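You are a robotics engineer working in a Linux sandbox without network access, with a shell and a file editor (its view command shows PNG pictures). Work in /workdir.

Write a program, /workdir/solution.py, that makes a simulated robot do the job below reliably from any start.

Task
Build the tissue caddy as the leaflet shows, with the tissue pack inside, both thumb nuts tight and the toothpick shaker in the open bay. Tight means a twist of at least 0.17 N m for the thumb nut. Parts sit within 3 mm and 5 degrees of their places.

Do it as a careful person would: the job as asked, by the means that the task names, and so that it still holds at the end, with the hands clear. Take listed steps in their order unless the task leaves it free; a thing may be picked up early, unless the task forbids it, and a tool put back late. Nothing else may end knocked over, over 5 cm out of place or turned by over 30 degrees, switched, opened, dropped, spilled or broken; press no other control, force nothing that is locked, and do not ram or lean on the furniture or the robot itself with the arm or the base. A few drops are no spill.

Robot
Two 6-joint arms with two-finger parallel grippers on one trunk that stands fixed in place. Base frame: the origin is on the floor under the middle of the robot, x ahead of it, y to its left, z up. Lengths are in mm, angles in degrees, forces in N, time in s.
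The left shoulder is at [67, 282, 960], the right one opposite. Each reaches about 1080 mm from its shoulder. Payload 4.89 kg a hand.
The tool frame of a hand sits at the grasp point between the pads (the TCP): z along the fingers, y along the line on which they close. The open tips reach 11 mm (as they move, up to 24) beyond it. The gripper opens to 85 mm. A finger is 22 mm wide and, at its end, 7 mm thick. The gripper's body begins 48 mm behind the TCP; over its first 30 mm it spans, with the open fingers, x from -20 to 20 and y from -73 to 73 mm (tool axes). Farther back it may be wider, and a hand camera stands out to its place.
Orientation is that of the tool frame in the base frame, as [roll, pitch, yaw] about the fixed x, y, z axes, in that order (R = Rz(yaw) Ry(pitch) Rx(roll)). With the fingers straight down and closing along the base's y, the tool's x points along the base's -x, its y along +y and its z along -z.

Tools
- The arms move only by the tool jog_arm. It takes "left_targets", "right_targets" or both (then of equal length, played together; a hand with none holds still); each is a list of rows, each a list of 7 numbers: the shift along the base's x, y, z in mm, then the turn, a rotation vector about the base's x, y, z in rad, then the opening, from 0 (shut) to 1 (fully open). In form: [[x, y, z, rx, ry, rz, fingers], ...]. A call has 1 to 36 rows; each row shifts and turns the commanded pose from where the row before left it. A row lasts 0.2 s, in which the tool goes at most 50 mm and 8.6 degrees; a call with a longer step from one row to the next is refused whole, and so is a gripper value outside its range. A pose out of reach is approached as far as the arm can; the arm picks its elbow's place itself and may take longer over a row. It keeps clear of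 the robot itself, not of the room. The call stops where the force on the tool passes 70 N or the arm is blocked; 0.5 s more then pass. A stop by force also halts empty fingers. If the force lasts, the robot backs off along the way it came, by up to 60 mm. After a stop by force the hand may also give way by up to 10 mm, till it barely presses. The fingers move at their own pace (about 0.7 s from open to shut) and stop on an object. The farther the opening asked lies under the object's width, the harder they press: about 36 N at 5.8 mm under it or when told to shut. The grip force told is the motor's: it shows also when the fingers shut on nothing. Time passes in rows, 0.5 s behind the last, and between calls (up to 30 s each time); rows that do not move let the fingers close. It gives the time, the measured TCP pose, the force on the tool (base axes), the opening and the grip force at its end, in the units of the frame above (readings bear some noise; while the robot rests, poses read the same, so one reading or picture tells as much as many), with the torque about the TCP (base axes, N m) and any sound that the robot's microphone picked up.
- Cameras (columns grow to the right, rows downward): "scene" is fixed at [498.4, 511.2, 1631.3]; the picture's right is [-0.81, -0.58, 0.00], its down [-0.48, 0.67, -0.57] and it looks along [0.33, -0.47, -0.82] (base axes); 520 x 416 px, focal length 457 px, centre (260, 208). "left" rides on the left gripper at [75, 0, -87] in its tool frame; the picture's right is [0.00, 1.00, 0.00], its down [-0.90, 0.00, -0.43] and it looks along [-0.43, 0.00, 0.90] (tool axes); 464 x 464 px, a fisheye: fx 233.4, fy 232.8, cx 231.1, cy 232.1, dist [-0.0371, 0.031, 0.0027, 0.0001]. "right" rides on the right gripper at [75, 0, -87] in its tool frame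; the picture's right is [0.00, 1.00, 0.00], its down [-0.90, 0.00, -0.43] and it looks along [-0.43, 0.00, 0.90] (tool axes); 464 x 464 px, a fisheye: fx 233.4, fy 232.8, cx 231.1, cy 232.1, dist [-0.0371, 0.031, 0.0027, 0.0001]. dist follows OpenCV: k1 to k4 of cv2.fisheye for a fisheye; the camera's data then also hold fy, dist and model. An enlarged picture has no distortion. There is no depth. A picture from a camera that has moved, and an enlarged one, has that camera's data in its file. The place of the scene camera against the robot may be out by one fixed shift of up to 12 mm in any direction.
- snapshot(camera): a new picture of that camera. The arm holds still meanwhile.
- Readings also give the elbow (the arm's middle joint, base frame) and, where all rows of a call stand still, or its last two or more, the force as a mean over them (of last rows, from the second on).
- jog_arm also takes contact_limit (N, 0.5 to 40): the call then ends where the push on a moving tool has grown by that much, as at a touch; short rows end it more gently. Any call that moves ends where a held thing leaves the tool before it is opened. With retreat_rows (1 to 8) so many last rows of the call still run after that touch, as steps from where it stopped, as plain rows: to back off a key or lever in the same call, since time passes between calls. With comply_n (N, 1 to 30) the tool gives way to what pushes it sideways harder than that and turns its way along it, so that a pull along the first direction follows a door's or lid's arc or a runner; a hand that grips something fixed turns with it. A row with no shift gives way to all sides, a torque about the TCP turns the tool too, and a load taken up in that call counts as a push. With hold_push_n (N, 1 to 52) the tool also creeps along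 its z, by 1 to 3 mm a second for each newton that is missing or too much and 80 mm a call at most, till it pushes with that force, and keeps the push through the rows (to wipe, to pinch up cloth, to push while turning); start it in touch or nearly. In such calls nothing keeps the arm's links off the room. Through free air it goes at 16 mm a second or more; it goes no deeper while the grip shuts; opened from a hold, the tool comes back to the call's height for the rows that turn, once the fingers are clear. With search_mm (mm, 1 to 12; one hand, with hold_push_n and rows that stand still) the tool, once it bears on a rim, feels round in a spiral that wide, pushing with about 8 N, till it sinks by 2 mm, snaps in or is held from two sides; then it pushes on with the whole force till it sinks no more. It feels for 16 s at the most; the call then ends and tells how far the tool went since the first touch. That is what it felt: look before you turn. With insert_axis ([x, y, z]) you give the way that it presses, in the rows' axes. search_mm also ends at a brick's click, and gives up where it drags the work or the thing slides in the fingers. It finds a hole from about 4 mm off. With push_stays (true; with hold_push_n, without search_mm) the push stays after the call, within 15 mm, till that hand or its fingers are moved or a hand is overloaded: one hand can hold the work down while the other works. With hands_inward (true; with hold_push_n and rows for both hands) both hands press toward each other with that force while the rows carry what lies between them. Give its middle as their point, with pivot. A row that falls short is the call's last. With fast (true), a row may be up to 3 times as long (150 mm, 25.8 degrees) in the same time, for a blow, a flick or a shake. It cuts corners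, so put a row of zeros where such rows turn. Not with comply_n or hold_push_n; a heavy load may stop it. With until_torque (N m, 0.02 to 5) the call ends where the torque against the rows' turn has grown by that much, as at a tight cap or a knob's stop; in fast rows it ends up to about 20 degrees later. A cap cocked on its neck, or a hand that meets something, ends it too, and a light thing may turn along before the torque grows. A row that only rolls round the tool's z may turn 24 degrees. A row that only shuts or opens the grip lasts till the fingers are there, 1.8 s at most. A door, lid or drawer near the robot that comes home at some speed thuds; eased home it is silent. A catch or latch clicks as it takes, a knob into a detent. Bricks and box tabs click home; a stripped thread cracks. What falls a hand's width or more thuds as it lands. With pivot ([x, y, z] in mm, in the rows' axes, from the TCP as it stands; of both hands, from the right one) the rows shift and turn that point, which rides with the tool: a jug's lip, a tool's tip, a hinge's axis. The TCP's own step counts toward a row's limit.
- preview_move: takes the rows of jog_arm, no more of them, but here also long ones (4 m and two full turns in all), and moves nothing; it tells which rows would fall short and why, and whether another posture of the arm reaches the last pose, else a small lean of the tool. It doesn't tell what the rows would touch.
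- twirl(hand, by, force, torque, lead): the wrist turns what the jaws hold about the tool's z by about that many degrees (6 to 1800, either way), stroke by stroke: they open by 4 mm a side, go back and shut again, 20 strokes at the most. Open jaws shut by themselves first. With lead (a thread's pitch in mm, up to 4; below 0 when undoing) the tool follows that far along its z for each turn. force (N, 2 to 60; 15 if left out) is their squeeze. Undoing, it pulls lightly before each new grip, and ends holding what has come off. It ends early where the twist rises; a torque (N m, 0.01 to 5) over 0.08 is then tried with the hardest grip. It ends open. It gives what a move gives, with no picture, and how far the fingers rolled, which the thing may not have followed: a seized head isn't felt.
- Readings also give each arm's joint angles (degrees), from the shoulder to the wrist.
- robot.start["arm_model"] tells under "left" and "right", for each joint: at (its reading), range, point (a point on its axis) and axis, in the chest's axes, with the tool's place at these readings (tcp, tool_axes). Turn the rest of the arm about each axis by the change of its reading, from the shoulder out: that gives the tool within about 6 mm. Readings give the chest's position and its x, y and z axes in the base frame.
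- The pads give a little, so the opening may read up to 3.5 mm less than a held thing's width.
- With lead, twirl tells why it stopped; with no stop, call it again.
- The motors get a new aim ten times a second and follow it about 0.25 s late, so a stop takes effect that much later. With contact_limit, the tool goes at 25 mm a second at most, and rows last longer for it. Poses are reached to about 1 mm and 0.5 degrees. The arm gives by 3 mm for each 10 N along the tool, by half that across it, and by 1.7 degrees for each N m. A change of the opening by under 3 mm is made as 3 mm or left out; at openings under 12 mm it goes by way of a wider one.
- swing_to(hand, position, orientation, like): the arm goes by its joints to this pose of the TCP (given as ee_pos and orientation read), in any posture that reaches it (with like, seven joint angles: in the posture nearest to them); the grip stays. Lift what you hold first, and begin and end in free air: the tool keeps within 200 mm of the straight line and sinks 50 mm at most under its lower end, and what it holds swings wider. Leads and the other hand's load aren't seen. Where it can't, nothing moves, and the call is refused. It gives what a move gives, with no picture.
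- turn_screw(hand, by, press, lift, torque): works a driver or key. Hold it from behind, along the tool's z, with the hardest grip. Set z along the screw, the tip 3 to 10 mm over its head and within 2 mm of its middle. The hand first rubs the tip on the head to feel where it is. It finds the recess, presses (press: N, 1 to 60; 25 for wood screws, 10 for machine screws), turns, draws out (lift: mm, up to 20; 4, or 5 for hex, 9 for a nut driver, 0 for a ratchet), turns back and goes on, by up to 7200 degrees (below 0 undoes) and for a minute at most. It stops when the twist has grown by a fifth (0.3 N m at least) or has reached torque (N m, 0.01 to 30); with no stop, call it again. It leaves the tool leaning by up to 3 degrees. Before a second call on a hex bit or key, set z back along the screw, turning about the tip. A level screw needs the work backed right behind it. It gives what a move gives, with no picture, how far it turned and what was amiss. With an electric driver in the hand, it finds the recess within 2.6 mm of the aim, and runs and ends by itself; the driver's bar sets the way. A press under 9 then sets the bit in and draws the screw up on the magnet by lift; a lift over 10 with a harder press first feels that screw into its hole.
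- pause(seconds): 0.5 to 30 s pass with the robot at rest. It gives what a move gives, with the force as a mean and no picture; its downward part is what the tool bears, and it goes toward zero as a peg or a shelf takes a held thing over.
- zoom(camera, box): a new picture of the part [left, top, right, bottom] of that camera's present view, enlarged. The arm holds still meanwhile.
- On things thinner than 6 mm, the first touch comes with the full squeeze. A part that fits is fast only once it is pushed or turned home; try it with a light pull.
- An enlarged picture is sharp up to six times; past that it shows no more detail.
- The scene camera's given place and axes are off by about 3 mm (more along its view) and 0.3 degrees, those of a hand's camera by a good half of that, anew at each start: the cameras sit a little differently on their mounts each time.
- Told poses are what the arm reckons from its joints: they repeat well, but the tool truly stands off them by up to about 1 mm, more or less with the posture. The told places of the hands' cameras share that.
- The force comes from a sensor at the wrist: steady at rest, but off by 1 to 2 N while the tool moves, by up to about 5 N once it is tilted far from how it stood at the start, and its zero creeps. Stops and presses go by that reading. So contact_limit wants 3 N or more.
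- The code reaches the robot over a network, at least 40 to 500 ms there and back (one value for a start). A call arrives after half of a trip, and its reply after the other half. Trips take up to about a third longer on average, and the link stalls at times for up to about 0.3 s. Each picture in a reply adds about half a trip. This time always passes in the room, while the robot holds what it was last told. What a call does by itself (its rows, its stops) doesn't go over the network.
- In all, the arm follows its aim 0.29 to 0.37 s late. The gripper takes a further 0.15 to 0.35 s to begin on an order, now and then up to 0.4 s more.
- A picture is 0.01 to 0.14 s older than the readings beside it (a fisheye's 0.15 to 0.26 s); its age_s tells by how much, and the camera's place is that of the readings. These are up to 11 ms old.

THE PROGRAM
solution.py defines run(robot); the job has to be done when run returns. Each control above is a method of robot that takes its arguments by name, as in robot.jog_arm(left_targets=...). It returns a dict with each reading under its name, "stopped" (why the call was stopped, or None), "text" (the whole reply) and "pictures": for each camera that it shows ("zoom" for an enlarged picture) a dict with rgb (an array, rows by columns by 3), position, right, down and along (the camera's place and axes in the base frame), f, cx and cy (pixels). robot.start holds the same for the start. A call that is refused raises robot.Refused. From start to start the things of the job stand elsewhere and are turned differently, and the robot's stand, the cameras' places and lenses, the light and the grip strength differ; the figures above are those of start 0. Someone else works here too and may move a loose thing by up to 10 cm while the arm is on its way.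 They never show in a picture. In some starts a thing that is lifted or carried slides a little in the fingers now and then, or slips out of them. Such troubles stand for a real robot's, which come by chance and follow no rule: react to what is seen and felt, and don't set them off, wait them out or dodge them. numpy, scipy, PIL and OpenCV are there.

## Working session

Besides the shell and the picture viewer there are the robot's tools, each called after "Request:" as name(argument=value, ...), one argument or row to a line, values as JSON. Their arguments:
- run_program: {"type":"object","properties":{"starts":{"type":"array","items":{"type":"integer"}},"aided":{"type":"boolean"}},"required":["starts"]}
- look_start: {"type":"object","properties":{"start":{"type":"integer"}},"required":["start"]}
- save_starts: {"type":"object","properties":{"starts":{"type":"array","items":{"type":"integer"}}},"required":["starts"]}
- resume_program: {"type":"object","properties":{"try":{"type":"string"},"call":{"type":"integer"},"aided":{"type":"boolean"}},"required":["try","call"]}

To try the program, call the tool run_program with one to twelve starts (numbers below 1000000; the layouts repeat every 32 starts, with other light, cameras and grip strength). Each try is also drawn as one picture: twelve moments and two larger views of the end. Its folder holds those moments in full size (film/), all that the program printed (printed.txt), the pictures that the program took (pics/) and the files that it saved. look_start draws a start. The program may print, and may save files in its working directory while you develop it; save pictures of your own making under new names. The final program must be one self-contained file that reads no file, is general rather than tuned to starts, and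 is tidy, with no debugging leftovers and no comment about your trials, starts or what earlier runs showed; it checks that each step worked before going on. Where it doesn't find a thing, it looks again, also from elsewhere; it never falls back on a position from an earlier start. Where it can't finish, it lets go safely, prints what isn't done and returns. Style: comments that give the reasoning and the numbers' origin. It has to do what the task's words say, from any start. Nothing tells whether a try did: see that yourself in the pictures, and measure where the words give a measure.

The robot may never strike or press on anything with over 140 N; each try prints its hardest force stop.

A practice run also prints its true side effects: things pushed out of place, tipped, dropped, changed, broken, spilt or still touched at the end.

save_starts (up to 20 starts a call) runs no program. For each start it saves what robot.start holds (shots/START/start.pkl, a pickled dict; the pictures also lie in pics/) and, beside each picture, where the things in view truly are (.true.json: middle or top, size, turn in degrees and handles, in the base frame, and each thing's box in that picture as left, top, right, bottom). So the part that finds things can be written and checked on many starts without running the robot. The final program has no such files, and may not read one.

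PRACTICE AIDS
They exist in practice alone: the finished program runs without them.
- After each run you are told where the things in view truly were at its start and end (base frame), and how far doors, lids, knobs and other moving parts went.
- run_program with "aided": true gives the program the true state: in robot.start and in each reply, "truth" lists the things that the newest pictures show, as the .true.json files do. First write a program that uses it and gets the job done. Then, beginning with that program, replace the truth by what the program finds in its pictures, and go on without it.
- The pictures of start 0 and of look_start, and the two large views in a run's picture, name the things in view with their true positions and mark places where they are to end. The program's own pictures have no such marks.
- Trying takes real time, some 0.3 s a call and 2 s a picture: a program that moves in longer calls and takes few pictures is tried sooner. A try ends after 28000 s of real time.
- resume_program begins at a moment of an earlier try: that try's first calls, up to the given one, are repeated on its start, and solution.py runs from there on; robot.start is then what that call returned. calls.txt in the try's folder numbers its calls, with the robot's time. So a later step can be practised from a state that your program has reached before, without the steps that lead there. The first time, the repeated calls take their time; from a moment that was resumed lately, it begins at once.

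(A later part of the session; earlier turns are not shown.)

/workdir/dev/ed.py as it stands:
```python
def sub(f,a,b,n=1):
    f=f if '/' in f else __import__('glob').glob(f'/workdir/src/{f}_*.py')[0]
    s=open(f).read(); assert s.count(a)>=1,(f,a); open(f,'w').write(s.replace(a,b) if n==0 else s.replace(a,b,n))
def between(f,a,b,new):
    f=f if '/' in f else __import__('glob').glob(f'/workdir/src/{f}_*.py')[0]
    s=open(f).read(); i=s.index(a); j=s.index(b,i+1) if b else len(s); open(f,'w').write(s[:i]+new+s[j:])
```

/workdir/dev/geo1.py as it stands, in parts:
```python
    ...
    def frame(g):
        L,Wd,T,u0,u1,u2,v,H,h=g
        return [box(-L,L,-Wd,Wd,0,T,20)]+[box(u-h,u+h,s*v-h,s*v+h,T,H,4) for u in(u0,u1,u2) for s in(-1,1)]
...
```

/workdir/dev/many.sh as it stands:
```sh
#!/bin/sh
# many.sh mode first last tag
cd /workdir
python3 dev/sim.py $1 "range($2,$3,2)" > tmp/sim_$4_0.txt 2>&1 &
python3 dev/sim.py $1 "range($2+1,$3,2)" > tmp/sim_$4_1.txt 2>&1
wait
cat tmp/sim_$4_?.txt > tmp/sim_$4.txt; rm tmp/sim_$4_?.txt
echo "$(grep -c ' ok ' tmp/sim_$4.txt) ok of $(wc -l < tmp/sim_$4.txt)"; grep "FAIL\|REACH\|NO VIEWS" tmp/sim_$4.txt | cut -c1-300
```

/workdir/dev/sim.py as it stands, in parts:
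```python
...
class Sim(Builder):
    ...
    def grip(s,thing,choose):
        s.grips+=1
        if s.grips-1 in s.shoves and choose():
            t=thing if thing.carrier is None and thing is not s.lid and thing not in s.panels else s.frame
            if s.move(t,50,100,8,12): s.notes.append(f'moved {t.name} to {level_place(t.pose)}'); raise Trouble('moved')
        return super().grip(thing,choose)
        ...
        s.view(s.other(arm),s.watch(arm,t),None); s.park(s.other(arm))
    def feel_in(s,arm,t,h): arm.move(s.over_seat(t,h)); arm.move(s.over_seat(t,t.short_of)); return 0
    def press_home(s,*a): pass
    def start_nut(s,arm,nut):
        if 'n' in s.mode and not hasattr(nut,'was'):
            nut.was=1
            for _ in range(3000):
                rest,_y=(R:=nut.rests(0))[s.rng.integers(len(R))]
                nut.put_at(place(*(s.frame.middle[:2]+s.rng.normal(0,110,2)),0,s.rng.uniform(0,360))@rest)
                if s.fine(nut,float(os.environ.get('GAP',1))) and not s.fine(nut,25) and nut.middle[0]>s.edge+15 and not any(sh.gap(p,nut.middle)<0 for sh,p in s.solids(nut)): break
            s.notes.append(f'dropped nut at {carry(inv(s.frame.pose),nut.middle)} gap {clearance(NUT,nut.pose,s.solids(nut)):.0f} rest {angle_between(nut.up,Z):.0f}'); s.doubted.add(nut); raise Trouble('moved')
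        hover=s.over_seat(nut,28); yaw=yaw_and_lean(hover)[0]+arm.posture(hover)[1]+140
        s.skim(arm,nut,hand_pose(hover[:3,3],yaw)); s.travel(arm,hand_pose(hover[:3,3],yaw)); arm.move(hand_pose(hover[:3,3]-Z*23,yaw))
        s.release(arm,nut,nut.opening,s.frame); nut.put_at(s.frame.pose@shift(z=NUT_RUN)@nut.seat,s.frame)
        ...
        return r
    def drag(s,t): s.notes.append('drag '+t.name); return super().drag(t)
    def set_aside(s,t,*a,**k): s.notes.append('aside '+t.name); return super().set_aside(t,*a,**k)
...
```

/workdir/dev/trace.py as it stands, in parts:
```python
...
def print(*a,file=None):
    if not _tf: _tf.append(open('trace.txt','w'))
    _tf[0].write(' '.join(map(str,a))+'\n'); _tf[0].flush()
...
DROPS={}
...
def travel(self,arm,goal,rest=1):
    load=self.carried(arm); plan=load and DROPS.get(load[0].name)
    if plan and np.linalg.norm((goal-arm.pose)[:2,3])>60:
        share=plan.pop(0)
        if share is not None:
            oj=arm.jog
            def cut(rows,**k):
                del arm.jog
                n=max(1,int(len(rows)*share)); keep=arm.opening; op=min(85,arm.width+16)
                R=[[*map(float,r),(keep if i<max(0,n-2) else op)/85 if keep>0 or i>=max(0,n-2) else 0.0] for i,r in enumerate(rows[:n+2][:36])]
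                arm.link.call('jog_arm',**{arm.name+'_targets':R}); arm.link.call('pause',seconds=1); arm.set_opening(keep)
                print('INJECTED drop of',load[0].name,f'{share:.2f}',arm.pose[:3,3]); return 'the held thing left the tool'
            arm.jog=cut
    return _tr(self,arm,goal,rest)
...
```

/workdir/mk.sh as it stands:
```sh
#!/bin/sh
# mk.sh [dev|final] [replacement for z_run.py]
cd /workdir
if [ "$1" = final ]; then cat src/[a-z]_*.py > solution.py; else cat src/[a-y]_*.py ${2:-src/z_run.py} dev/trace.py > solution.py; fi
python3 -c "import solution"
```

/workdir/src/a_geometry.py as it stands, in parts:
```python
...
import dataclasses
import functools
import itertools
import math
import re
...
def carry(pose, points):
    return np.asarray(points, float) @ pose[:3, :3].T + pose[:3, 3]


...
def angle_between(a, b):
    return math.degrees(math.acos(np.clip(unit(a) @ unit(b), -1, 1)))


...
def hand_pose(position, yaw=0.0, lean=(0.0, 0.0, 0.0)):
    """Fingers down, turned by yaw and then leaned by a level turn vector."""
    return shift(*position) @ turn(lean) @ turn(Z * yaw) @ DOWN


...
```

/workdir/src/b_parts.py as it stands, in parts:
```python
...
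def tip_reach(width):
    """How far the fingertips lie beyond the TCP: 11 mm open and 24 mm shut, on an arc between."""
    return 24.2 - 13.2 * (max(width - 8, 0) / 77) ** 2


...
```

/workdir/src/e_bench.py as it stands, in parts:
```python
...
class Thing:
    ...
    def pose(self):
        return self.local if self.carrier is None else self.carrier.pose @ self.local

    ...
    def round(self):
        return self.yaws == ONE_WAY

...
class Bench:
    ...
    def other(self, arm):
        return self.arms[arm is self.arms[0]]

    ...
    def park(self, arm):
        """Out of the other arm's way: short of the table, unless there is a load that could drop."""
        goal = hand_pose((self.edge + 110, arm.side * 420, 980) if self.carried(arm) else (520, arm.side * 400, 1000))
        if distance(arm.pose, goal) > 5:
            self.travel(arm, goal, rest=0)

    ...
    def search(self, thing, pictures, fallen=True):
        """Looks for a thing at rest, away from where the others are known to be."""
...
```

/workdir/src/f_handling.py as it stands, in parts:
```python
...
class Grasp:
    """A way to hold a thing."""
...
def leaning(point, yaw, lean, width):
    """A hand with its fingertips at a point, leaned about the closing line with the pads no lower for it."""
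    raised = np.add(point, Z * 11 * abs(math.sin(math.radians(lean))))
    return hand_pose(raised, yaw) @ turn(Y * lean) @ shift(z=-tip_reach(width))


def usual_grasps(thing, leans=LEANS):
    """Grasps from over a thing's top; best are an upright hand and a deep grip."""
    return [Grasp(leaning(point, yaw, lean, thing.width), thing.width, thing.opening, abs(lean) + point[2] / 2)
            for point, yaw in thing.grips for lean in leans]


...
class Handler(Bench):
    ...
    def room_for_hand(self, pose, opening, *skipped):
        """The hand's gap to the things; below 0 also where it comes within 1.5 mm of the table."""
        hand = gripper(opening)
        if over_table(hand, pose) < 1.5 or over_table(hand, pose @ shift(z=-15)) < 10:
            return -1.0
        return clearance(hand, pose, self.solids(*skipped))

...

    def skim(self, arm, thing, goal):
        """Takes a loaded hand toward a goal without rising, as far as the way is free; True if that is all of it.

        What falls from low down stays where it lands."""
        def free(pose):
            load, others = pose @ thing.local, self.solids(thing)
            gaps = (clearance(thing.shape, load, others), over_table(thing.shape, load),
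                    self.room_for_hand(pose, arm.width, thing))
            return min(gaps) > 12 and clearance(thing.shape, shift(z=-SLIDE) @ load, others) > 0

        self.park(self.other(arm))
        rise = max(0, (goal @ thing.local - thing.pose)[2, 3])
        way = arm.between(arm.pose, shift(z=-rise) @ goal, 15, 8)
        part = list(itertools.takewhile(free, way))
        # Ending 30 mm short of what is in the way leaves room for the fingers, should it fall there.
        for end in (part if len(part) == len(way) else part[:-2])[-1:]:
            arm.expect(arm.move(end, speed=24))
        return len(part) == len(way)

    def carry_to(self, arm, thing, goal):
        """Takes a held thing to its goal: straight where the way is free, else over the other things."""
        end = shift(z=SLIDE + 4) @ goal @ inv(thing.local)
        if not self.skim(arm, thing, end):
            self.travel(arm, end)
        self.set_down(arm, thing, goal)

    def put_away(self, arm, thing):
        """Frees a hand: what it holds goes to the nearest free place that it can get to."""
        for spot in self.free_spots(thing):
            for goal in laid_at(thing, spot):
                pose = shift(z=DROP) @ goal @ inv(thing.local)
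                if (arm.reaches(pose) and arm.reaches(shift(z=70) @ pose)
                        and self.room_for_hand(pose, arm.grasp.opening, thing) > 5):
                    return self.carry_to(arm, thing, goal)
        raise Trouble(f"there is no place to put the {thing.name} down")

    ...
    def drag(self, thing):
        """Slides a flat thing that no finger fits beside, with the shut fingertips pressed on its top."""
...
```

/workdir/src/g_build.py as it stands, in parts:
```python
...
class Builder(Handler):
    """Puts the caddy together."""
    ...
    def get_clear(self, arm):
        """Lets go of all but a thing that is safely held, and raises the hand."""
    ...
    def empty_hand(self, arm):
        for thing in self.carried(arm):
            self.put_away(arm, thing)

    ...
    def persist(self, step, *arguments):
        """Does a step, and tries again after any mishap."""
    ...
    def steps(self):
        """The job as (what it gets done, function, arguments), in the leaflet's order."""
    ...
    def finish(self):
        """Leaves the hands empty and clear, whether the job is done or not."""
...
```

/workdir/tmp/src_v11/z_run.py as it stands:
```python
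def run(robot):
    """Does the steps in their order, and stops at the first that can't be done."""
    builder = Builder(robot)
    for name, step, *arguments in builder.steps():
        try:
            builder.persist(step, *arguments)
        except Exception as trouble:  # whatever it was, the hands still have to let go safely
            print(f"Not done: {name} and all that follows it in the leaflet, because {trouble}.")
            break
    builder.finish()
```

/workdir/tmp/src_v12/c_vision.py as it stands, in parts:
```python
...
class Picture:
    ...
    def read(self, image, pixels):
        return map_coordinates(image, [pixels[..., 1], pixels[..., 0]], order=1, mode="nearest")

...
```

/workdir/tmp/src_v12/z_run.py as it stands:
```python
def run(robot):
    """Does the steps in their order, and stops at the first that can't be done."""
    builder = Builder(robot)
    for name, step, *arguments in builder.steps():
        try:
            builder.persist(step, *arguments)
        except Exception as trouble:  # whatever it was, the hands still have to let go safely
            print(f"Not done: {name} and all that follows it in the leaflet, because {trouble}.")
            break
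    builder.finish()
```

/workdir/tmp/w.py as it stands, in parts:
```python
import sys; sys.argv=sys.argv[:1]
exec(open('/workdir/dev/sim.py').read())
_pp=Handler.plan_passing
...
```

```bash
cd /workdir && cat > tmp/e.py <<'EOF'
import sys; sys.path.insert(0,'/workdir/dev')
from ed import *
sub('a','import functools\nimport itertools\n','import functools\n')
old=open('/workdir/tmp/src_v12/f_handling.py').read()
between('f','    def skim(','    def put_away(',old[old.index('    def carry_to('):old.index('    def put_away(')])
sub('/workdir/dev/sim.py',"s.skim(arm,nut,hand_pose(hover[:3,3],yaw));","s.park(s.other(arm));")
between('/workdir/dev/sim.py',"    def skim(s","    def drag(s,t)","")
EOF
python3 tmp/e.py; cp tmp/src_v12/g_build.py src/; diff -r src tmp/src_v12 | grep -c '^[<>]'; grep -h "grasp lid" runs/05[35]_start*/trace.txt | cut -c1-120
```

```text
21
   grasp lid   46.0   right [ 817.31 -369.63  776.05] (-89.59240828630881, array([ 0., -0.,  0.])) goal (711.21,20.25,81
   grasp lid   46.0   right [ 864.63 -274.2   776.05] (-88.15319138242882, array([-0., -0.,  0.])) goal (731.46,75.24,81
   grasp lid   46.0   right [ 930.87 -403.42  776.05] (-61.59585946371319, array([-0., -0.,  0.])) goal (718.36,8.87,818
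   grasp lid   46.0   right [ 859.13 -281.67  776.05] (-89.0478312825623, array([ 0., -0.,  0.])) goal (713.51,-70.76,81
   grasp lid   46.0   right [ 907.78 -371.91  776.05] (60.68184490833464, array([-0., -0.,  0.])) goal (764.00,24.45,818
   grasp lid   46.0   right [ 943.63 -363.7   776.05] (72.4642510951638, array([ 0., -0.,  0.])) goal (765.27,-48.58,818
   grasp lid   46.0   right [ 918.98 -353.08  776.05] (77.27014488278644, array([ 0., -0.,  0.])) goal (710.27,-53.77,81
   grasp lid   46.0   right [ 880.82 -184.91  764.05] (80.10252276496988, array([ 0., -0.,  0.])) goal (710.53,-50.39,81
   grasp lid   46.0   right [ 893.99 -299.05  776.05] (-85.09999366727747, array([-0.,  0.,  0.])) goal (761.76,-57.35,8
   grasp lid   46.0   right [ 889.44 -369.51  776.05] (-82.43716426043585, array([-0., -0.,  0.])) goal (778.20,27.31,81
   grasp lid   46.0   right [ 879.55 -321.41  776.05] (74.63461410493241, array([-0.,  0.,  0.])) goal (782.96,12.43,818
   grasp lid   46.0   right [ 927.46 -333.52  776.05] (84.90776962408579, array([-0., -0.,  0.])) goal (765.74,-28.43,81
   grasp lid   46.0   right [ 918.   -352.08  776.05] (-74.17132587427147, array([-0., -0.,  0.])) goal (772.76,-31.57,8
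   grasp lid   46.0   right [ 971.52 -379.36  777.62] (70.3877978879039, array([ 9.42, -3.36,  0.  ])) goal (719.92,-96.
   grasp lid   46.0   right [ 957.09 -319.62  776.05] (78.45557395475521, array([ 0., -0.,  0.])) goal (768.23,-48.96,81
```

```bash
cd /workdir && python3 - <<'EOF'
import glob,re,collections
C=collections.Counter()
for d in sorted(glob.glob('runs/0[1-5]*_start*')):
    try: L=open(d+'/trace.txt').read().split('\n')
    except: continue
    I=[i for i,l in enumerate(L) if re.search(r'\] fit lid',l)]
    if not I: continue
    J=next((i for i,l in enumerate(L) if i>I[0] and re.search(r'\] fit_nut|END',l)),len(L))
    S=L[I[0]:J]; g=next((re.search(r'\[\s*(\S+)\s+(\S+)\s+(\S+)\s*\]',l) for l in S if 'grasp lid' in l),None)
    z=round(float(g[3])) if g else None
    tr=[l[14:70] for l in S if l.startswith('trying again')]
    hand=[l for l in S if 'in hand' in l]
    C[d[5:8],'deep' if z and z<771 else 'shallow']+=1
    if tr: print(d[5:],z,tr)
print(sorted(C.items()))
EOF
grep -h -A14 "grasp lid" runs/053_start33[0-3]/trace.txt | grep "in hand\|opening 29" | cut -c1-170
```

```text
022_start39 766 ["the lid doesn't go home"]
025_start68 776 ["the lid doesn't go home"]
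025_start73 776 ['the right arm was stopped: stopped in row 16 (right hand']
029_start110 776 ['the right arm was stopped: stopped in row 15 (right hand', "the lid isn't where it was"]
029_start77 776 ['the right arm was stopped: stopped in row 16 (right hand']
029_start78 776 ['the right arm was stopped: stopped in row 15 (right hand', "the lid isn't where it was"]
030_start110 778 ["the lid doesn't go home"]
031_start128 776 ['the right arm was stopped: stopped in row 6 (right hand)']
032_start164 776 ['the right hand lost what it held']
037_start273 776 ['the right arm was stopped: stopped in row 4 (right hand)']
046_start25 776 ["the lid doesn't go home", "the lid doesn't go home"]
050_start13 766 ["the thumb nut isn't where it was"]
050_start26 766 ["the thumb nut isn't where it was"]
050_start7 766 ["the thumb nut isn't where it was"]
053_start328 776 ['the right arm was stopped: stopped in row 13 (right hand']
056_start343 776 ["the lid can't be gripped", "the lid can't be gripped", "the lid can't be gripped"]
[(('021', 'deep'), 4), (('022', 'deep'), 8), (('024', 'deep'), 3), (('025', 'shallow'), 10), (('029', 'shallow'), 12), (('030', 'shallow'), 4), (('031', 'shallow'), 11), (('032', 'shallow'), 12), (('033', 'shallow'), 12), (('034', 'shallow'), 6), (('037', 'shallow'), 10), (('044', 'shallow'), 1), (('046', 'shallow'), 10), (('048', 'shallow'), 10), (('050', 'deep'), 4), (('053', 'shallow'), 12), (('055', 'shallow'), 2), (('056', 'shallow'), 1)]
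  [267 538s] opening 29.0 right [888.6, -367.8, 776.7] [-179.9, -0.2, 96.8] F [-0.8, 0.3, 2.8] T [-0.05, -0.11, 0.02] w 36.1 20.1
   in hand [-0.03 32.6  24.73 -0.39 -0.24  0.  ] frame (764.78,56.16,740.00) yaw 117.61 tilt 0.00
  [250 500s] opening 29.0 right [878.8, -321.6, 775.6] [-179.9, 0.1, -105.6] F [1.3, -0.4, 0.7] T [0.08, 0.18, 0.0] w 35.9 40.7
   in hand [-0.17 31.2  23.44 -0.23  0.04  0.12] frame (772.38,-15.69,740.00) yaw -112.31 tilt 0.00
  [291 597s] opening 29.0 right [925.7, -336.4, 776.3] [179.7, 0.3, -95.1] F [-0.2, 0.3, 0.1] T [-0.05, -0.01, 0.01] w 36.0 31.6
   in hand [-0.16 33.14 24.79  0.28  0.39 -0.03] frame (750.45,-53.85,740.00) yaw -118.34 tilt 0.00
  [255 515s] opening 29.0 right [916.9, -350.9, 776.8] [-179.8, -0.2, 106.2] F [-0.7, 0.4, 0.7] T [-0.05, -0.1, 0.0] w 35.9 21.9
   in hand [ 0.21 32.13 24.68 -0.39 -0.19  0.06] frame (744.03,-45.68,740.00) yaw -153.15 tilt 0.00
```

```bash
cd /workdir && python3 - <<'EOF'
import glob,re,collections,numpy as np
Z=collections.Counter(); S=collections.defaultdict(list)
for d in sorted(glob.glob('runs/0[3-5]*_start*')):
    try: L=open(d+'/trace.txt').read().split('\n')
    except: continue
    if any('INJECTED' in l for l in L): continue
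    cur=None;g=None
    for l in L:
        m=re.match(r'\[(\d+) \d+s\] (fit|fit_nut|set_aside) (.*)',l)
        if m: cur=(m[2],m[3].strip())
        m=re.search(r'grasp shaker.*?\[\s*(\S+)\s+(\S+)\s+(\S+)\s*\]',l)
        if m: g=round(float(m[3])/2)*2; Z[cur,g]+=1
        m=re.search(r'in hand \[(.*?)\]',l)
        if m and cur: S[cur[1]].append(float(m[1].split()[2]))
        if cur and cur[1]=='shaker' and l.startswith('trying again'): print(d[5:],cur,g,l[14:110])
print(sorted(Z.items(),key=str))
for k,v in S.items(): print(k,len(v),sorted(collections.Counter(np.round(v).astype(int).tolist()).items()))
EOF
```

```text
032_start164 ('fit', 'shaker') 818 the left arm was stopped: stopped in row 12 (left hand): the held thing left the tool; the comma
032_start164 ('fit', 'shaker') 818 the shaker is lost
032_start164 ('fit', 'shaker') 818 the shaker is lost
032_start164 ('fit', 'shaker') 818 the shaker is lost
032_start164 ('fit', 'shaker') 818 the shaker is lost
032_start164 ('fit', 'shaker') 818 the shaker is lost
032_start164 ('fit', 'shaker') 818 the shaker is lost
032_start164 ('fit', 'shaker') 818 the shaker is lost
052_start314 ('fit', 'shaker') 818 the left arm was stopped: stopped in row 5 (left hand): the held thing left the tool; the comman
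[((('fit', 'shaker'), 814), 8), ((('fit', 'shaker'), 818), 61), ((('fit', 'shaker'), 820), 9), ((('fit', 'shaker'), 834), 4), ((('set_aside', 'shaker'), 818), 33)]
cross panel 245 [(53, 2), (54, 1), (56, 4), (57, 3), (58, 6), (59, 33), (60, 108), (61, 60), (62, 11), (63, 3), (64, 2), (65, 4), (66, 2), (67, 1), (68, 1), (69, 1), (70, 1), (72, 1), (73, 1)]
tissue pack 80 [(39, 1), (40, 7), (41, 40), (42, 28), (43, 3), (60, 1)]
long panel 160 [(58, 1), (59, 1), (60, 2), (61, 1), (62, 13), (63, 16), (64, 17), (65, 64), (66, 35), (67, 3), (68, 2), (69, 1), (71, 1), (72, 3)]
short panel 161 [(53, 1), (54, 1), (56, 2), (57, 3), (58, 11), (59, 11), (60, 63), (61, 47), (62, 6), (63, 2), (64, 3), (65, 3), (66, 2), (67, 1), (69, 1), (71, 1), (80, 1), (81, 1), (83, 1)]
lid 83 [(15, 1), (16, 1), (23, 5), (24, 47), (25, 24), (26, 1), (27, 2), (28, 2)]
shaker 79 [(76, 2), (77, 4), (78, 5), (79, 44), (80, 15), (81, 3), (84, 1), (85, 2), (87, 2), (90, 1)]
```

```bash
cd /workdir && cat > tmp/e.py <<'EOF'
import sys; sys.path.insert(0,'/workdir/dev')
from ed import *
sub('f','''    """Grasps from over a thing's top; best are an upright hand and a deep grip."""
    return [Grasp(leaning(point, yaw, lean, thing.width), thing.width, thing.opening, abs(lean) + point[2] / 2)''',
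'''    """Grasps from over a thing's top; best are an upright hand and a deep grip, which outlasts a slide."""
    return [Grasp(leaning(point, yaw, lean, thing.width), thing.width, thing.opening, abs(lean) + 2 * point[2])''')
sub('/workdir/dev/sim.py',"    def feel_in(s,arm,t,h): ","""    def feel_in(s,arm,t,h):
        if os.environ.get('DEPTH') and t in (s.lid,s.shaker): s.notes.append(f'{t.name} z{carry(arm.grasp.pose,Z*tip_reach(t.width))[2]:.0f} lean {angle_between(arm.grasp.pose[:3,2],-Z):.0f} room {s.room_for_hand(s.frame.pose@t.seat@arm.grasp.pose,t.release,t):.1f}')
        """)
EOF
python3 tmp/e.py; grep -n "point\[2\]\|\.cost" src/*.py | cut -c1-170; DEPTH=1 sh dev/many.sh p 0 32 p; sed 's/aside [a-z ]*; //g' tmp/sim_p.txt | cut -c1-140
```

```text
src/f_handling.py:32:    return [Grasp(leaning(point, yaw, lean, thing.width), thing.width, thing.opening, abs(lean) + 2 * point[2])
src/f_handling.py:72:    return grasps + [Grasp(grasp.pose @ shift(x=side), grasp.width, grasp.opening, grasp.cost + 40)
src/f_handling.py:158:                            cost = grasp.cost + np.abs(rolls).max() / 15 - arm.side * here[1, 3] / 25
32 ok of 32
p 0 0 ok 10s 189 | lid z-8 lean 0 room 5.5; shaker z63 lean 38 room 6.1
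p 2 2 ok 8s 174 | lid z-8 lean 0 room 5.5; shaker z56 lean 0 room 6.5
p 4 4 ok 14s 210 | lid z-8 lean 0 room 5.5; shaker z56 lean 0 room 6.5
p 6 6 ok 15s 206 | lid z-8 lean 0 room 5.5; shaker z56 lean 0 room 6.5
p 8 8 ok 10s 190 | lid z-8 lean 0 room 5.5; shaker z56 lean 0 room 6.5
p 10 10 ok 10s 176 | lid z-8 lean 0 room 5.5; shaker z56 lean 0 room 6.5
p 12 12 ok 22s 204 | lid z-8 lean 0 room 5.5; shaker z56 lean 0 room 6.5
p 14 14 ok 14s 192 | lid z-8 lean 0 room 5.5; shaker z56 lean 0 room 6.5
p 16 16 ok 12s 210 | lid z-8 lean 0 room 5.5; shaker z56 lean 0 room 6.5
p 18 18 ok 12s 190 | lid z-8 lean 0 room 5.5; shaker z56 lean 0 room 6.5
p 20 20 ok 32s 204 | lid z-8 lean 0 room 5.5; shaker z56 lean 0 room 6.5
p 22 22 ok 12s 188 | lid z-8 lean 0 room 5.5; shaker z56 lean 0 room 6.5
p 24 24 ok 13s 189 | lid z-8 lean 0 room 5.5; shaker z56 lean 0 room 6.5
p 26 26 ok 19s 205 | lid z-8 lean 0 room 5.5; shaker z56 lean 0 room 6.5
p 28 28 ok 42s 243 | lid z-8 lean 0 room 5.5; shaker z56 lean 0 room 6.5
p 30 30 ok 22s 223 | lid z-8 lean 0 room 5.5; shaker z56 lean 0 room 6.5
p 1 1 ok 15s 205 | lid z-8 lean 0 room 5.5; shaker z56 lean 0 room 6.3
p 3 3 ok 14s 189 | lid z-8 lean 0 room 5.5; shaker z56 lean 0 room 6.5
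p 5 5 ok 7s 174 | lid z-8 lean 0 room 5.5; shaker z58 lean 10 room 6.5
p 7 7 ok 11s 190 | lid z-8 lean 0 room 5.5; shaker z56 lean 0 room 6.5
p 9 9 ok 12s 175 | lid z-8 lean 0 room 5.5; shaker z56 lean 0 room 6.5
p 11 11 ok 12s 189 | lid z-8 lean 0 room 5.5; shaker z60 lean 20 room 6.5
p 13 13 ok 6s 174 | lid z-8 lean 0 room 5.5; shaker z62 lean 30 room 6.5
p 15 15 ok 18s 206 | lid z-8 lean 0 room 5.5; shaker z56 lean 0 room 6.5
p 17 17 ok 13s 191 | lid z-8 lean 0 room 5.5; shaker z56 lean 0 room 6.5
p 19 19 ok 14s 205 | lid z-6 lean 10 room 5.4; shaker z56 lean 0 room 6.5
p 21 21 ok 10s 189 | lid z-8 lean 0 room 5.5; shaker z56 lean 0 room 6.5
p 23 23 ok 12s 190 | lid z-8 lean 0 room 5.5; shaker z56 lean 0 room 6.5
p 25 25 ok 10s 173 | lid z-8 lean 0 room 5.5; shaker z56 lean 0 room 6.3
p 27 27 ok 13s 189 | lid z-8 lean 0 room 5.5; shaker z56 lean 0 room 6.5
p 29 29 ok 9s 174 | lid z-8 lean 0 room 5.5; shaker z56 lean 0 room 6.3
p 31 31 ok 14s 203 | lid z-8 lean 0 room 5.5; shaker z56 lean 0 room 6.3
```

```bash
cd /workdir && cat > tmp/e.py <<'EOF'
import sys; sys.path.insert(0,'/workdir/dev')
from ed import *
sub('f','''    return [Grasp(leaning(point, yaw, lean, thing.width), thing.width, thing.opening, abs(lean) + 2 * point[2])
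            for point, yaw in thing.grips for lean in leans]''','''    deepest = min(point[2] for point, _ in thing.grips)
    return [Grasp(leaning(point, yaw, lean, thing.width), thing.width, thing.opening,
                  abs(lean) + 2 * (point[2] - deepest)) for point, yaw in thing.grips for lean in leans]''')
EOF
python3 tmp/e.py; cat > dev/z_drop2.py <<'EOF'
def run(robot):
    b = Builder(robot)
    rng=np.random.default_rng(int(robot.start['left_ee_pos'][0]*10)+1)
    b.tighten=lambda nut: None
    pa=b.pick
    def pick(thing,seats,*a,**k):
        arm=pa(thing,seats,*a,**k)
        if LEFT.get(thing): LEFT[thing]-=1; DROPS[thing.name]=[rng.uniform(.15,1)]
        return arm
    b.pick=pick
    LEFT={b.lid:2,b.nuts[0]:2,b.nuts[1]:2,b.shaker:1}
    for name, step, *arguments in b.steps():
        try:
            b.persist(step, *arguments)
        except Trouble as trouble:
            print(f"Not done: {name}, because {trouble}."); DROPS.clear()
            if 'nut' not in name: break
            for arm in b.arms: b.get_clear(arm); b.empty_hand(arm)
    b.finish()
EOF
./mk.sh dev dev/z_drop2.py; sed -i 's/if plan and np.linalg.norm((goal-arm.pose)\[:2,3\])>60:/if plan and np.linalg.norm((goal-arm.pose)[:2,3])>25:/' dev/trace.py; ./mk.sh dev dev/z_drop2.py
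```

```text
(no output)
```

Request:
run_program(
  starts=[0,3,5,9,13,17,19,23],
  aided=true,
)

```text
start 0: the program ran to its end; ended at 1029 s after 452 calls; force stops 0; side effects: none; picture: runs/057_start0/film.png
truly, at the start (base frame, mm): caddy frame middle [848.0, 42.0, 787.0], turned -98.0 degrees; cross panel middle [905.0, 253.0, 779.0], turned 13.0 degrees; cross panel middle [884.0, 346.0, 779.0], turned 13.0 degrees; cross panel middle [870.0, 409.0, 779.0], turned 13.0 degrees; long panel middle [863.0, 440.0, 779.0], turned 13.0 degrees; long panel middle [891.0, 315.0, 779.0], turned 13.0 degrees; short panel middle [898.0, 284.0, 779.0], turned 13.0 degrees; short panel middle [877.0, 378.0, 779.0], turned 13.0 degrees; tissue pack middle [686.0, -110.0, 765.0], turned -141.0 degrees; slotted lid middle [875.0, -266.0, 756.0], turned -62.0 degrees; toothpick shaker middle [1000.0, 28.0, 783.0], turned 18.0 degrees; thumb nut middle [711.0, 244.0, 747.0], turned -73.0 degrees; thumb nut middle [946.0, -32.0, 747.0], turned -94.0 degrees
truly, at the end (base frame, mm): caddy frame middle [781.0, 54.0, 787.0], turned -73.0 degrees; cross panel middle [811.0, -46.0, 787.0], turned 17.0 degrees; cross panel middle [751.0, 154.0, 787.0], turned 17.0 degrees; cross panel middle [794.0, 10.0, 787.0], turned 17.0 degrees; long panel middle [734.0, 71.0, 787.0], turned -73.0 degrees; long panel middle [810.0, 94.0, 787.0], turned -73.0 degrees; short panel middle [764.0, -29.0, 787.0], turned -74.0 degrees; short panel middle [841.0, -7.0, 787.0], turned -73.0 degrees; tissue pack middle [772.0, 83.0, 781.0], turned -73.0 degrees; slotted lid middle [714.0, -362.0, 744.0], turned -73.0 degrees; toothpick shaker middle [1006.0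, 30.0, 783.0], turned 18.0 degrees; thumb nut middle [711.0, 244.0, 747.0], turned -73.0 degrees; thumb nut middle [950.0, -31.0, 747.0], turned -88.0 degrees; panel stand middle [884.0, 347.0, 753.0], turned -78.0 degrees

start 3: the program ran to its end; ended at 840 s after 371 calls; force stops 0; side effects: none; picture: runs/057_start3/film.png
truly, at the start (base frame, mm): caddy frame middle [861.0, -48.0, 787.0], turned -90.0 degrees; cross panel middle [889.0, 132.0, 779.0], turned -16.0 degrees; cross panel middle [914.0, 225.0, 779.0], turned -16.0 degrees; cross panel middle [932.0, 286.0, 779.0], turned -16.0 degrees; long panel middle [940.0, 317.0, 779.0], turned -16.0 degrees; long panel middle [906.0, 194.0, 779.0], turned -16.0 degrees; short panel middle [897.0, 163.0, 779.0], turned -16.0 degrees; short panel middle [923.0, 256.0, 779.0], turned -16.0 degrees; tissue pack middle [734.0, -257.0, 765.0], turned -127.0 degrees; slotted lid middle [895.0, -273.0, 756.0], turned -88.0 degrees; toothpick shaker middle [698.0, 126.0, 783.0], turned 93.0 degrees; thumb nut middle [742.0, -52.0, 747.0], turned 128.0 degrees; thumb nut middle [750.0, -156.0, 747.0], turned 8.0 degrees; lid rest middle [895.0, -273.0, 746.0], turned -88.0 degrees; black tray middle [215.0, 830.0, 755.0], turned 0.0 degrees
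truly, at the end (base frame, mm): caddy frame middle [753.0, 53.0, 787.0], turned -43.0 degrees; cross panel middle [786.0, 22.0, 787.0], turned 47.0 degrees; cross panel middle [676.0, 125.0, 787.0], turned 47.0 degrees; cross panel middle [830.0, -18.0, 787.0], turned 47.0 degrees; long panel middle [704.0, 44.0, 787.0], turned -43.0 degrees; long panel middle [758.0, 103.0, 787.0], turned -43.0 degrees; short panel middle [834.0, 31.0, 787.0], turned -43.0 degrees; short panel middle [780.0, -28.0, 787.0], turned -43.0 degrees; tissue pack middle [731.0, 75.0, 781.0], turned 137.0 degrees; slotted lid middle [786.0, 134.0, 782.0], turned -43.0 degrees; toothpick shaker middle [658.0, 220.0, 783.0], turned 93.0 degrees; thumb nut middle [742.0, -52.0, 747.0], turned 128.0 degrees; thumb nut middle [750.0, -156.0, 747.0], turned 8.0 degrees

start 5: the program ran to its end; ended at 2385 s after 940 calls; force stops 0; side effects: none; picture: runs/057_start5/film.png
truly, at the start (base frame, mm): caddy frame middle [811.0, -102.0, 787.0], turned -175.0 degrees; cross panel middle [802.0, 86.0, 779.0], turned 9.0 degrees; cross panel middle [787.0, 181.0, 779.0], turned 9.0 degrees; cross panel middle [777.0, 244.0, 779.0], turned 9.0 degrees; long panel middle [772.0, 276.0, 779.0], turned 9.0 degrees; long panel middle [792.0, 149.0, 779.0], turned 9.0 degrees; short panel middle [797.0, 118.0, 779.0], turned 9.0 degrees; short panel middle [782.0, 212.0, 779.0], turned 9.0 degrees; tissue pack middle [733.0, -321.0, 765.0], turned -42.0 degrees; slotted lid middle [892.0, -280.0, 756.0], turned -89.0 degrees; toothpick shaker middle [953.0, 264.0, 783.0], turned 91.0 degrees; thumb nut middle [794.0, 17.0, 747.0], turned 115.0 degrees; thumb nut middle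 [650.0, -208.0, 747.0], turned -87.0 degrees; panel stand middle [787.0, 181.0, 753.0], turned -81.0 degrees
truly, at the end (base frame, mm): caddy frame middle [701.0, -43.0, 787.0], turned 113.0 degrees; cross panel middle [743.0, -139.0, 787.0], turned 23.0 degrees; cross panel middle [684.0, -2.0, 787.0], turned 23.0 degrees; cross panel middle [660.0, 54.0, 787.0], turned 23.0 degrees; long panel middle [750.0, -54.0, 787.0], turned -67.0 degrees; long panel middle [677.0, -86.0, 787.0], turned -66.0 degrees; short panel middle [709.0, 41.0, 787.0], turned -67.0 degrees; short panel middle [634.0, 10.0, 787.0], turned -67.0 degrees; tissue pack middle [712.0, -70.0, 781.0], turned -67.0 degrees; slotted lid middle [714.0, -72.0, 822.0], turned 113.0 degrees; toothpick shaker middle [656.0, 19.0, 812.0], turned 107.0 degrees; thumb nut middle [666.0, 41.0, 763.0], turned -65.0 degrees; thumb nut middle [780.0, -124.0, 839.0], turned -107.0 degrees; panel stand middle [787.0, 181.0, 753.0], turned -81.0 degrees

start 9: the program ran to its end; ended at 764 s after 357 calls; force stops 0; side effects: none; picture: runs/057_start9/film.png
truly, at the start (base frame, mm): caddy frame middle [874.0, -11.0, 787.0], turned 107.0 degrees; cross panel middle [908.0, 174.0, 779.0], turned 30.0 degrees; cross panel middle [860.0, 257.0, 779.0], turned 30.0 degrees; cross panel middle [828.0, 312.0, 779.0], turned 30.0 degrees; long panel middle [812.0, 340.0, 779.0], turned 30.0 degrees; long panel middle [876.0, 229.0, 779.0], turned 30.0 degrees; short panel middle [892.0, 202.0, 779.0], turned 30.0 degrees; short panel middle [844.0, 285.0, 779.0], turned 30.0 degrees; tissue pack middle [780.0, -272.0, 765.0], turned -38.0 degrees; slotted lid middle [929.0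, -296.0, 756.0], turned -85.0 degrees; toothpick shaker middle [649.0, 101.0, 783.0], turned -107.0 degrees; thumb nut middle [619.0, 32.0, 747.0], turned 92.0 degrees; thumb nut middle [720.0, 84.0, 747.0], turned -68.0 degrees; panel stand middle [860.0, 257.0, 753.0], turned -60.0 degrees
truly, at the end (base frame, mm): caddy frame middle [778.0, -34.0, 787.0], turned 60.0 degrees; cross panel middle [832.0, 57.0, 787.0], turned -30.0 degrees; cross panel middle [802.0, 5.0, 787.0], turned -30.0 degrees; cross panel middle [727.0, -125.0, 787.0], turned -30.0 degrees; long panel middle [797.0, -80.0, 787.0], turned 60.0 degrees; long panel middle [729.0, -39.0, 787.0], turned 60.0 degrees; short panel middle [781.0, 52.0, 787.0], turned 60.0 degrees; short panel middle [850.0, 11.0, 787.0], turned 60.0 degrees; tissue pack middle [763.0, -59.0, 781.0], turned 60.0 degrees; slotted lid middle [841.0, -81.0, 782.0], turned 57.0 degrees; toothpick shaker middle [649.0, 101.0, 783.0], turned -107.0 degrees; thumb nut middle [619.0, 32.0, 747.0], turned 92.0 degrees; thumb nut middle [720.0, 84.0, 747.0], turned -68.0 degrees; panel stand middle [860.0, 257.0, 753.0], turned -60.0 degrees

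start 13: the program ran to its end; ended at 1617 s after 721 calls; force stops 0; side effects: none; picture: runs/057_start13/film.png
truly, at the start (base frame, mm): caddy frame middle [794.0, -21.0, 787.0], turned 169.0 degrees; cross panel middle [869.0, 139.0, 779.0], turned 31.0 degrees; cross panel middle [820.0, 222.0, 779.0], turned 31.0 degrees; cross panel middle [787.0, 277.0, 779.0], turned 31.0 degrees; long panel middle [771.0, 304.0, 779.0], turned 31.0 degrees; long panel middle [836.0, 194.0, 779.0], turned 31.0 degrees; short panel middle [853.0, 167.0, 779.0], turned 31.0 degrees; short panel middle [804.0, 249.0, 779.0], turned 31.0 degrees; tissue pack middle [775.0, -208.0, 765.0], turned 88.0 degrees; slotted lid middle [948.0, -342.0, 756.0], turned -74.0 degrees; toothpick shaker middle [984.0, 41.0, 783.0], turned -151.0 degrees; thumb nut middle [924.0, -154.0, 747.0], turned 160.0 degrees; thumb nut middle [669.0, -287.0, 747.0], turned 169.0 degrees; panel stand middle [820.0, 222.0, 753.0], turned -59.0 degrees
truly, at the end (base frame, mm): caddy frame middle [745.0, -44.0, 787.0], turned -155.0 degrees; cross panel middle [840.0, 0.0, 787.0], turned -65.0 degrees; cross panel middle [704.0, -64.0, 787.0], turned -65.0 degrees; cross panel middle [650.0, -89.0, 787.0], turned -65.0 degrees; long panel middle [790.0, -67.0, 787.0], turned 25.0 degrees; long panel middle [756.0, 5.0, 787.0], turned 25.0 degrees; short panel middle [660.0, -40.0, 787.0], turned 25.0 degrees; short panel middle [693.0, -112.0, 787.0], turned 25.0 degrees; tissue pack middle [772.0, -31.0, 781.0], turned 25.0 degrees; slotted lid middle [772.0, -31.0, 822.0], turned 25.0 degrees; toothpick shaker middle [746.0, -23.0, 845.0], turned -101.0 degrees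; thumb nut middle [721.0, -100.0, 839.0], turned -63.0 degrees; thumb nut middle [824.0, 36.0, 839.0], turned -108.0 degrees; panel stand middle [820.0, 221.0, 753.0], turned -59.0 degrees

start 17: the program ran to its end; ended at 1745 s after 662 calls; force stops 0; side effects: none; picture: runs/057_start17/film.png
truly, at the start (base frame, mm): caddy frame middle [760.0, 7.0, 787.0], turned 18.0 degrees; cross panel middle [849.0, 140.0, 779.0], turned -16.0 degrees; cross panel middle [876.0, 232.0, 779.0], turned -16.0 degrees; cross panel middle [894.0, 293.0, 779.0], turned -16.0 degrees; long panel middle [903.0, 324.0, 779.0], turned -16.0 degrees; long panel middle [867.0, 201.0, 779.0], turned -16.0 degrees; short panel middle [858.0, 170.0, 779.0], turned -16.0 degrees; short panel middle [885.0, 263.0, 779.0], turned -16.0 degrees; tissue pack middle [718.0, -194.0, 765.0], turned -84.0 degrees; slotted lid middle [850.0, -269.0, 756.0], turned -104.0 degrees; toothpick shaker middle [663.0, 142.0, 783.0], turned 79.0 degrees; thumb nut middle [759.0, 171.0, 747.0], turned -162.0 degrees; thumb nut middle [1021.0, -245.0, 747.0], turned -7.0 degrees; panel stand middle [876.0, 232.0, 753.0], turned -106.0 degrees; lid rest middle [850.0, -269.0, 746.0], turned -104.0 degrees
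truly, at the end (base frame, mm): caddy frame middle [742.0, -4.0, 787.0], turned 18.0 degrees; cross panel middle [842.0, 30.0, 787.0], turned -71.0 degrees; cross panel middle [643.0, -37.0, 787.0], turned -72.0 degrees; cross panel middle [785.0, 11.0, 787.0], turned -72.0 degrees; long panel middle [726.0, -51.0, 787.0], turned 18.0 degrees; long panel middle [702.0, 25.0, 787.0], turned 18.0 degrees; short panel middle [827.0, -18.0, 787.0], turned 18.0 degrees; short panel middle [801.0, 58.0, 787.0], turned 18.0 degrees; tissue pack middle [713.0, -12.0, 781.0], turned -162.0 degrees; slotted lid middle [713.0, -13.0, 822.0], turned -162.0 degrees; toothpick shaker middle [812.0, 19.0, 799.0], turned 110.0 degrees; thumb nut middle [655.0, -75.0, 839.0], turned -138.0 degrees; thumb nut middle [772.0, 48.0, 839.0], turned -169.0 degrees; lid rest middle [844.0, -267.0, 746.0], turned -103.0 degrees

start 19: the program ran to its end; ended at 1604 s after 646 calls; force stops 0; side effects: none; picture: runs/057_start19/film.png
truly, at the start (base frame, mm): caddy frame middle [859.0, -148.0, 787.0], turned 84.0 degrees; cross panel middle [848.0, 49.0, 779.0], turned 13.0 degrees; cross panel middle [826.0, 142.0, 779.0], turned 13.0 degrees; cross panel middle [811.0, 204.0, 779.0], turned 13.0 degrees; long panel middle [804.0, 236.0, 779.0], turned 13.0 degrees; long panel middle [834.0, 111.0, 779.0], turned 13.0 degrees; short panel middle [841.0, 80.0, 779.0], turned 13.0 degrees; short panel middle [819.0, 173.0, 779.0], turned 13.0 degrees; tissue pack middle [830.0, -408.0, 765.0], turned -72.0 degrees; slotted lid middle [1004.0, -388.0, 756.0], turned -109.0 degrees; toothpick shaker middle [718.0, 36.0, 783.0], turned 174.0 degrees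; thumb nut middle [697.0, -315.0, 747.0], turned 102.0 degrees; thumb nut middle [691.0, -140.0, 747.0], turned 81.0 degrees; panel stand middle [826.0, 142.0, 753.0], turned -77.0 degrees
truly, at the end (base frame, mm): caddy frame middle [709.0, -69.0, 787.0], turned 92.0 degrees; cross panel middle [707.0, -23.0, 787.0], turned 2.0 degrees; cross panel middle [713.0, -173.0, 787.0], turned 2.0 degrees; cross panel middle [704.0, 37.0, 787.0], turned 2.0 degrees; long panel middle [750.0, -97.0, 787.0], turned -88.0 degrees; long panel middle [670.0, -100.0, 787.0], turned -88.0 degrees; short panel middle [746.0, 7.0, 787.0], turned -88.0 degrees; short panel middle [666.0, 5.0, 787.0], turned -88.0 degrees; tissue pack middle [710.0, -99.0, 781.0], turned 92.0 degrees; slotted lid middle [710.0, -98.0, 822.0], turned -88.0 degrees; toothpick shaker middle [705.0, 10.0, 799.0], turned 55.0 degrees; thumb nut middle [667.0, -25.0, 839.0], turned 79.0 degrees; thumb nut middle [752.0, -172.0, 839.0], turned 71.0 degrees

start 23: the program ran to its end; ended at 1442 s after 636 calls; force stops 0; side effects: none; picture: runs/057_start23/film.png
truly, at the start (base frame, mm): caddy frame middle [887.0, -71.0, 787.0], turned 96.0 degrees; cross panel middle [873.0, 145.0, 779.0], turned 2.0 degrees; cross panel middle [870.0, 241.0, 779.0], turned 2.0 degrees; cross panel middle [868.0, 305.0, 779.0], turned 2.0 degrees; long panel middle [867.0, 337.0, 779.0], turned 2.0 degrees; long panel middle [871.0, 209.0, 779.0], turned 2.0 degrees; short panel middle [872.0, 177.0, 779.0], turned 2.0 degrees; short panel middle [869.0, 273.0, 779.0], turned 2.0 degrees; tissue pack middle [767.0, -293.0, 765.0], turned 42.0 degrees; slotted lid middle [989.0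, -329.0, 756.0], turned -102.0 degrees; toothpick shaker middle [761.0, 20.0, 783.0], turned 108.0 degrees; thumb nut middle [678.0, -23.0, 747.0], turned -136.0 degrees; thumb nut middle [680.0, 63.0, 747.0], turned -16.0 degrees; lid rest middle [989.0, -329.0, 746.0], turned -102.0 degrees
truly, at the end (base frame, mm): caddy frame middle [780.0, -23.0, 787.0], turned 71.0 degrees; cross panel middle [814.0, 77.0, 787.0], turned -19.0 degrees; cross panel middle [747.0, -122.0, 787.0], turned -18.0 degrees; cross panel middle [795.0, 19.0, 787.0], turned -19.0 degrees; long panel middle [808.0, -64.0, 787.0], turned -109.0 degrees; long panel middle [732.0, -38.0, 787.0], turned -109.0 degrees; short panel middle [842.0, 36.0, 787.0], turned 71.0 degrees; short panel middle [766.0, 61.0, 787.0], turned 71.0 degrees; tissue pack middle [769.0, -51.0, 781.0], turned 72.0 degrees; slotted lid middle [770.0, -51.0, 822.0], turned -109.0 degrees; toothpick shaker middle [805.0, 49.0, 799.0], turned 152.0 degrees; thumb nut middle [756.0, 33.0, 839.0], turned -92.0 degrees; thumb nut middle [784.0, -135.0, 839.0], turned -32.0 degrees
```

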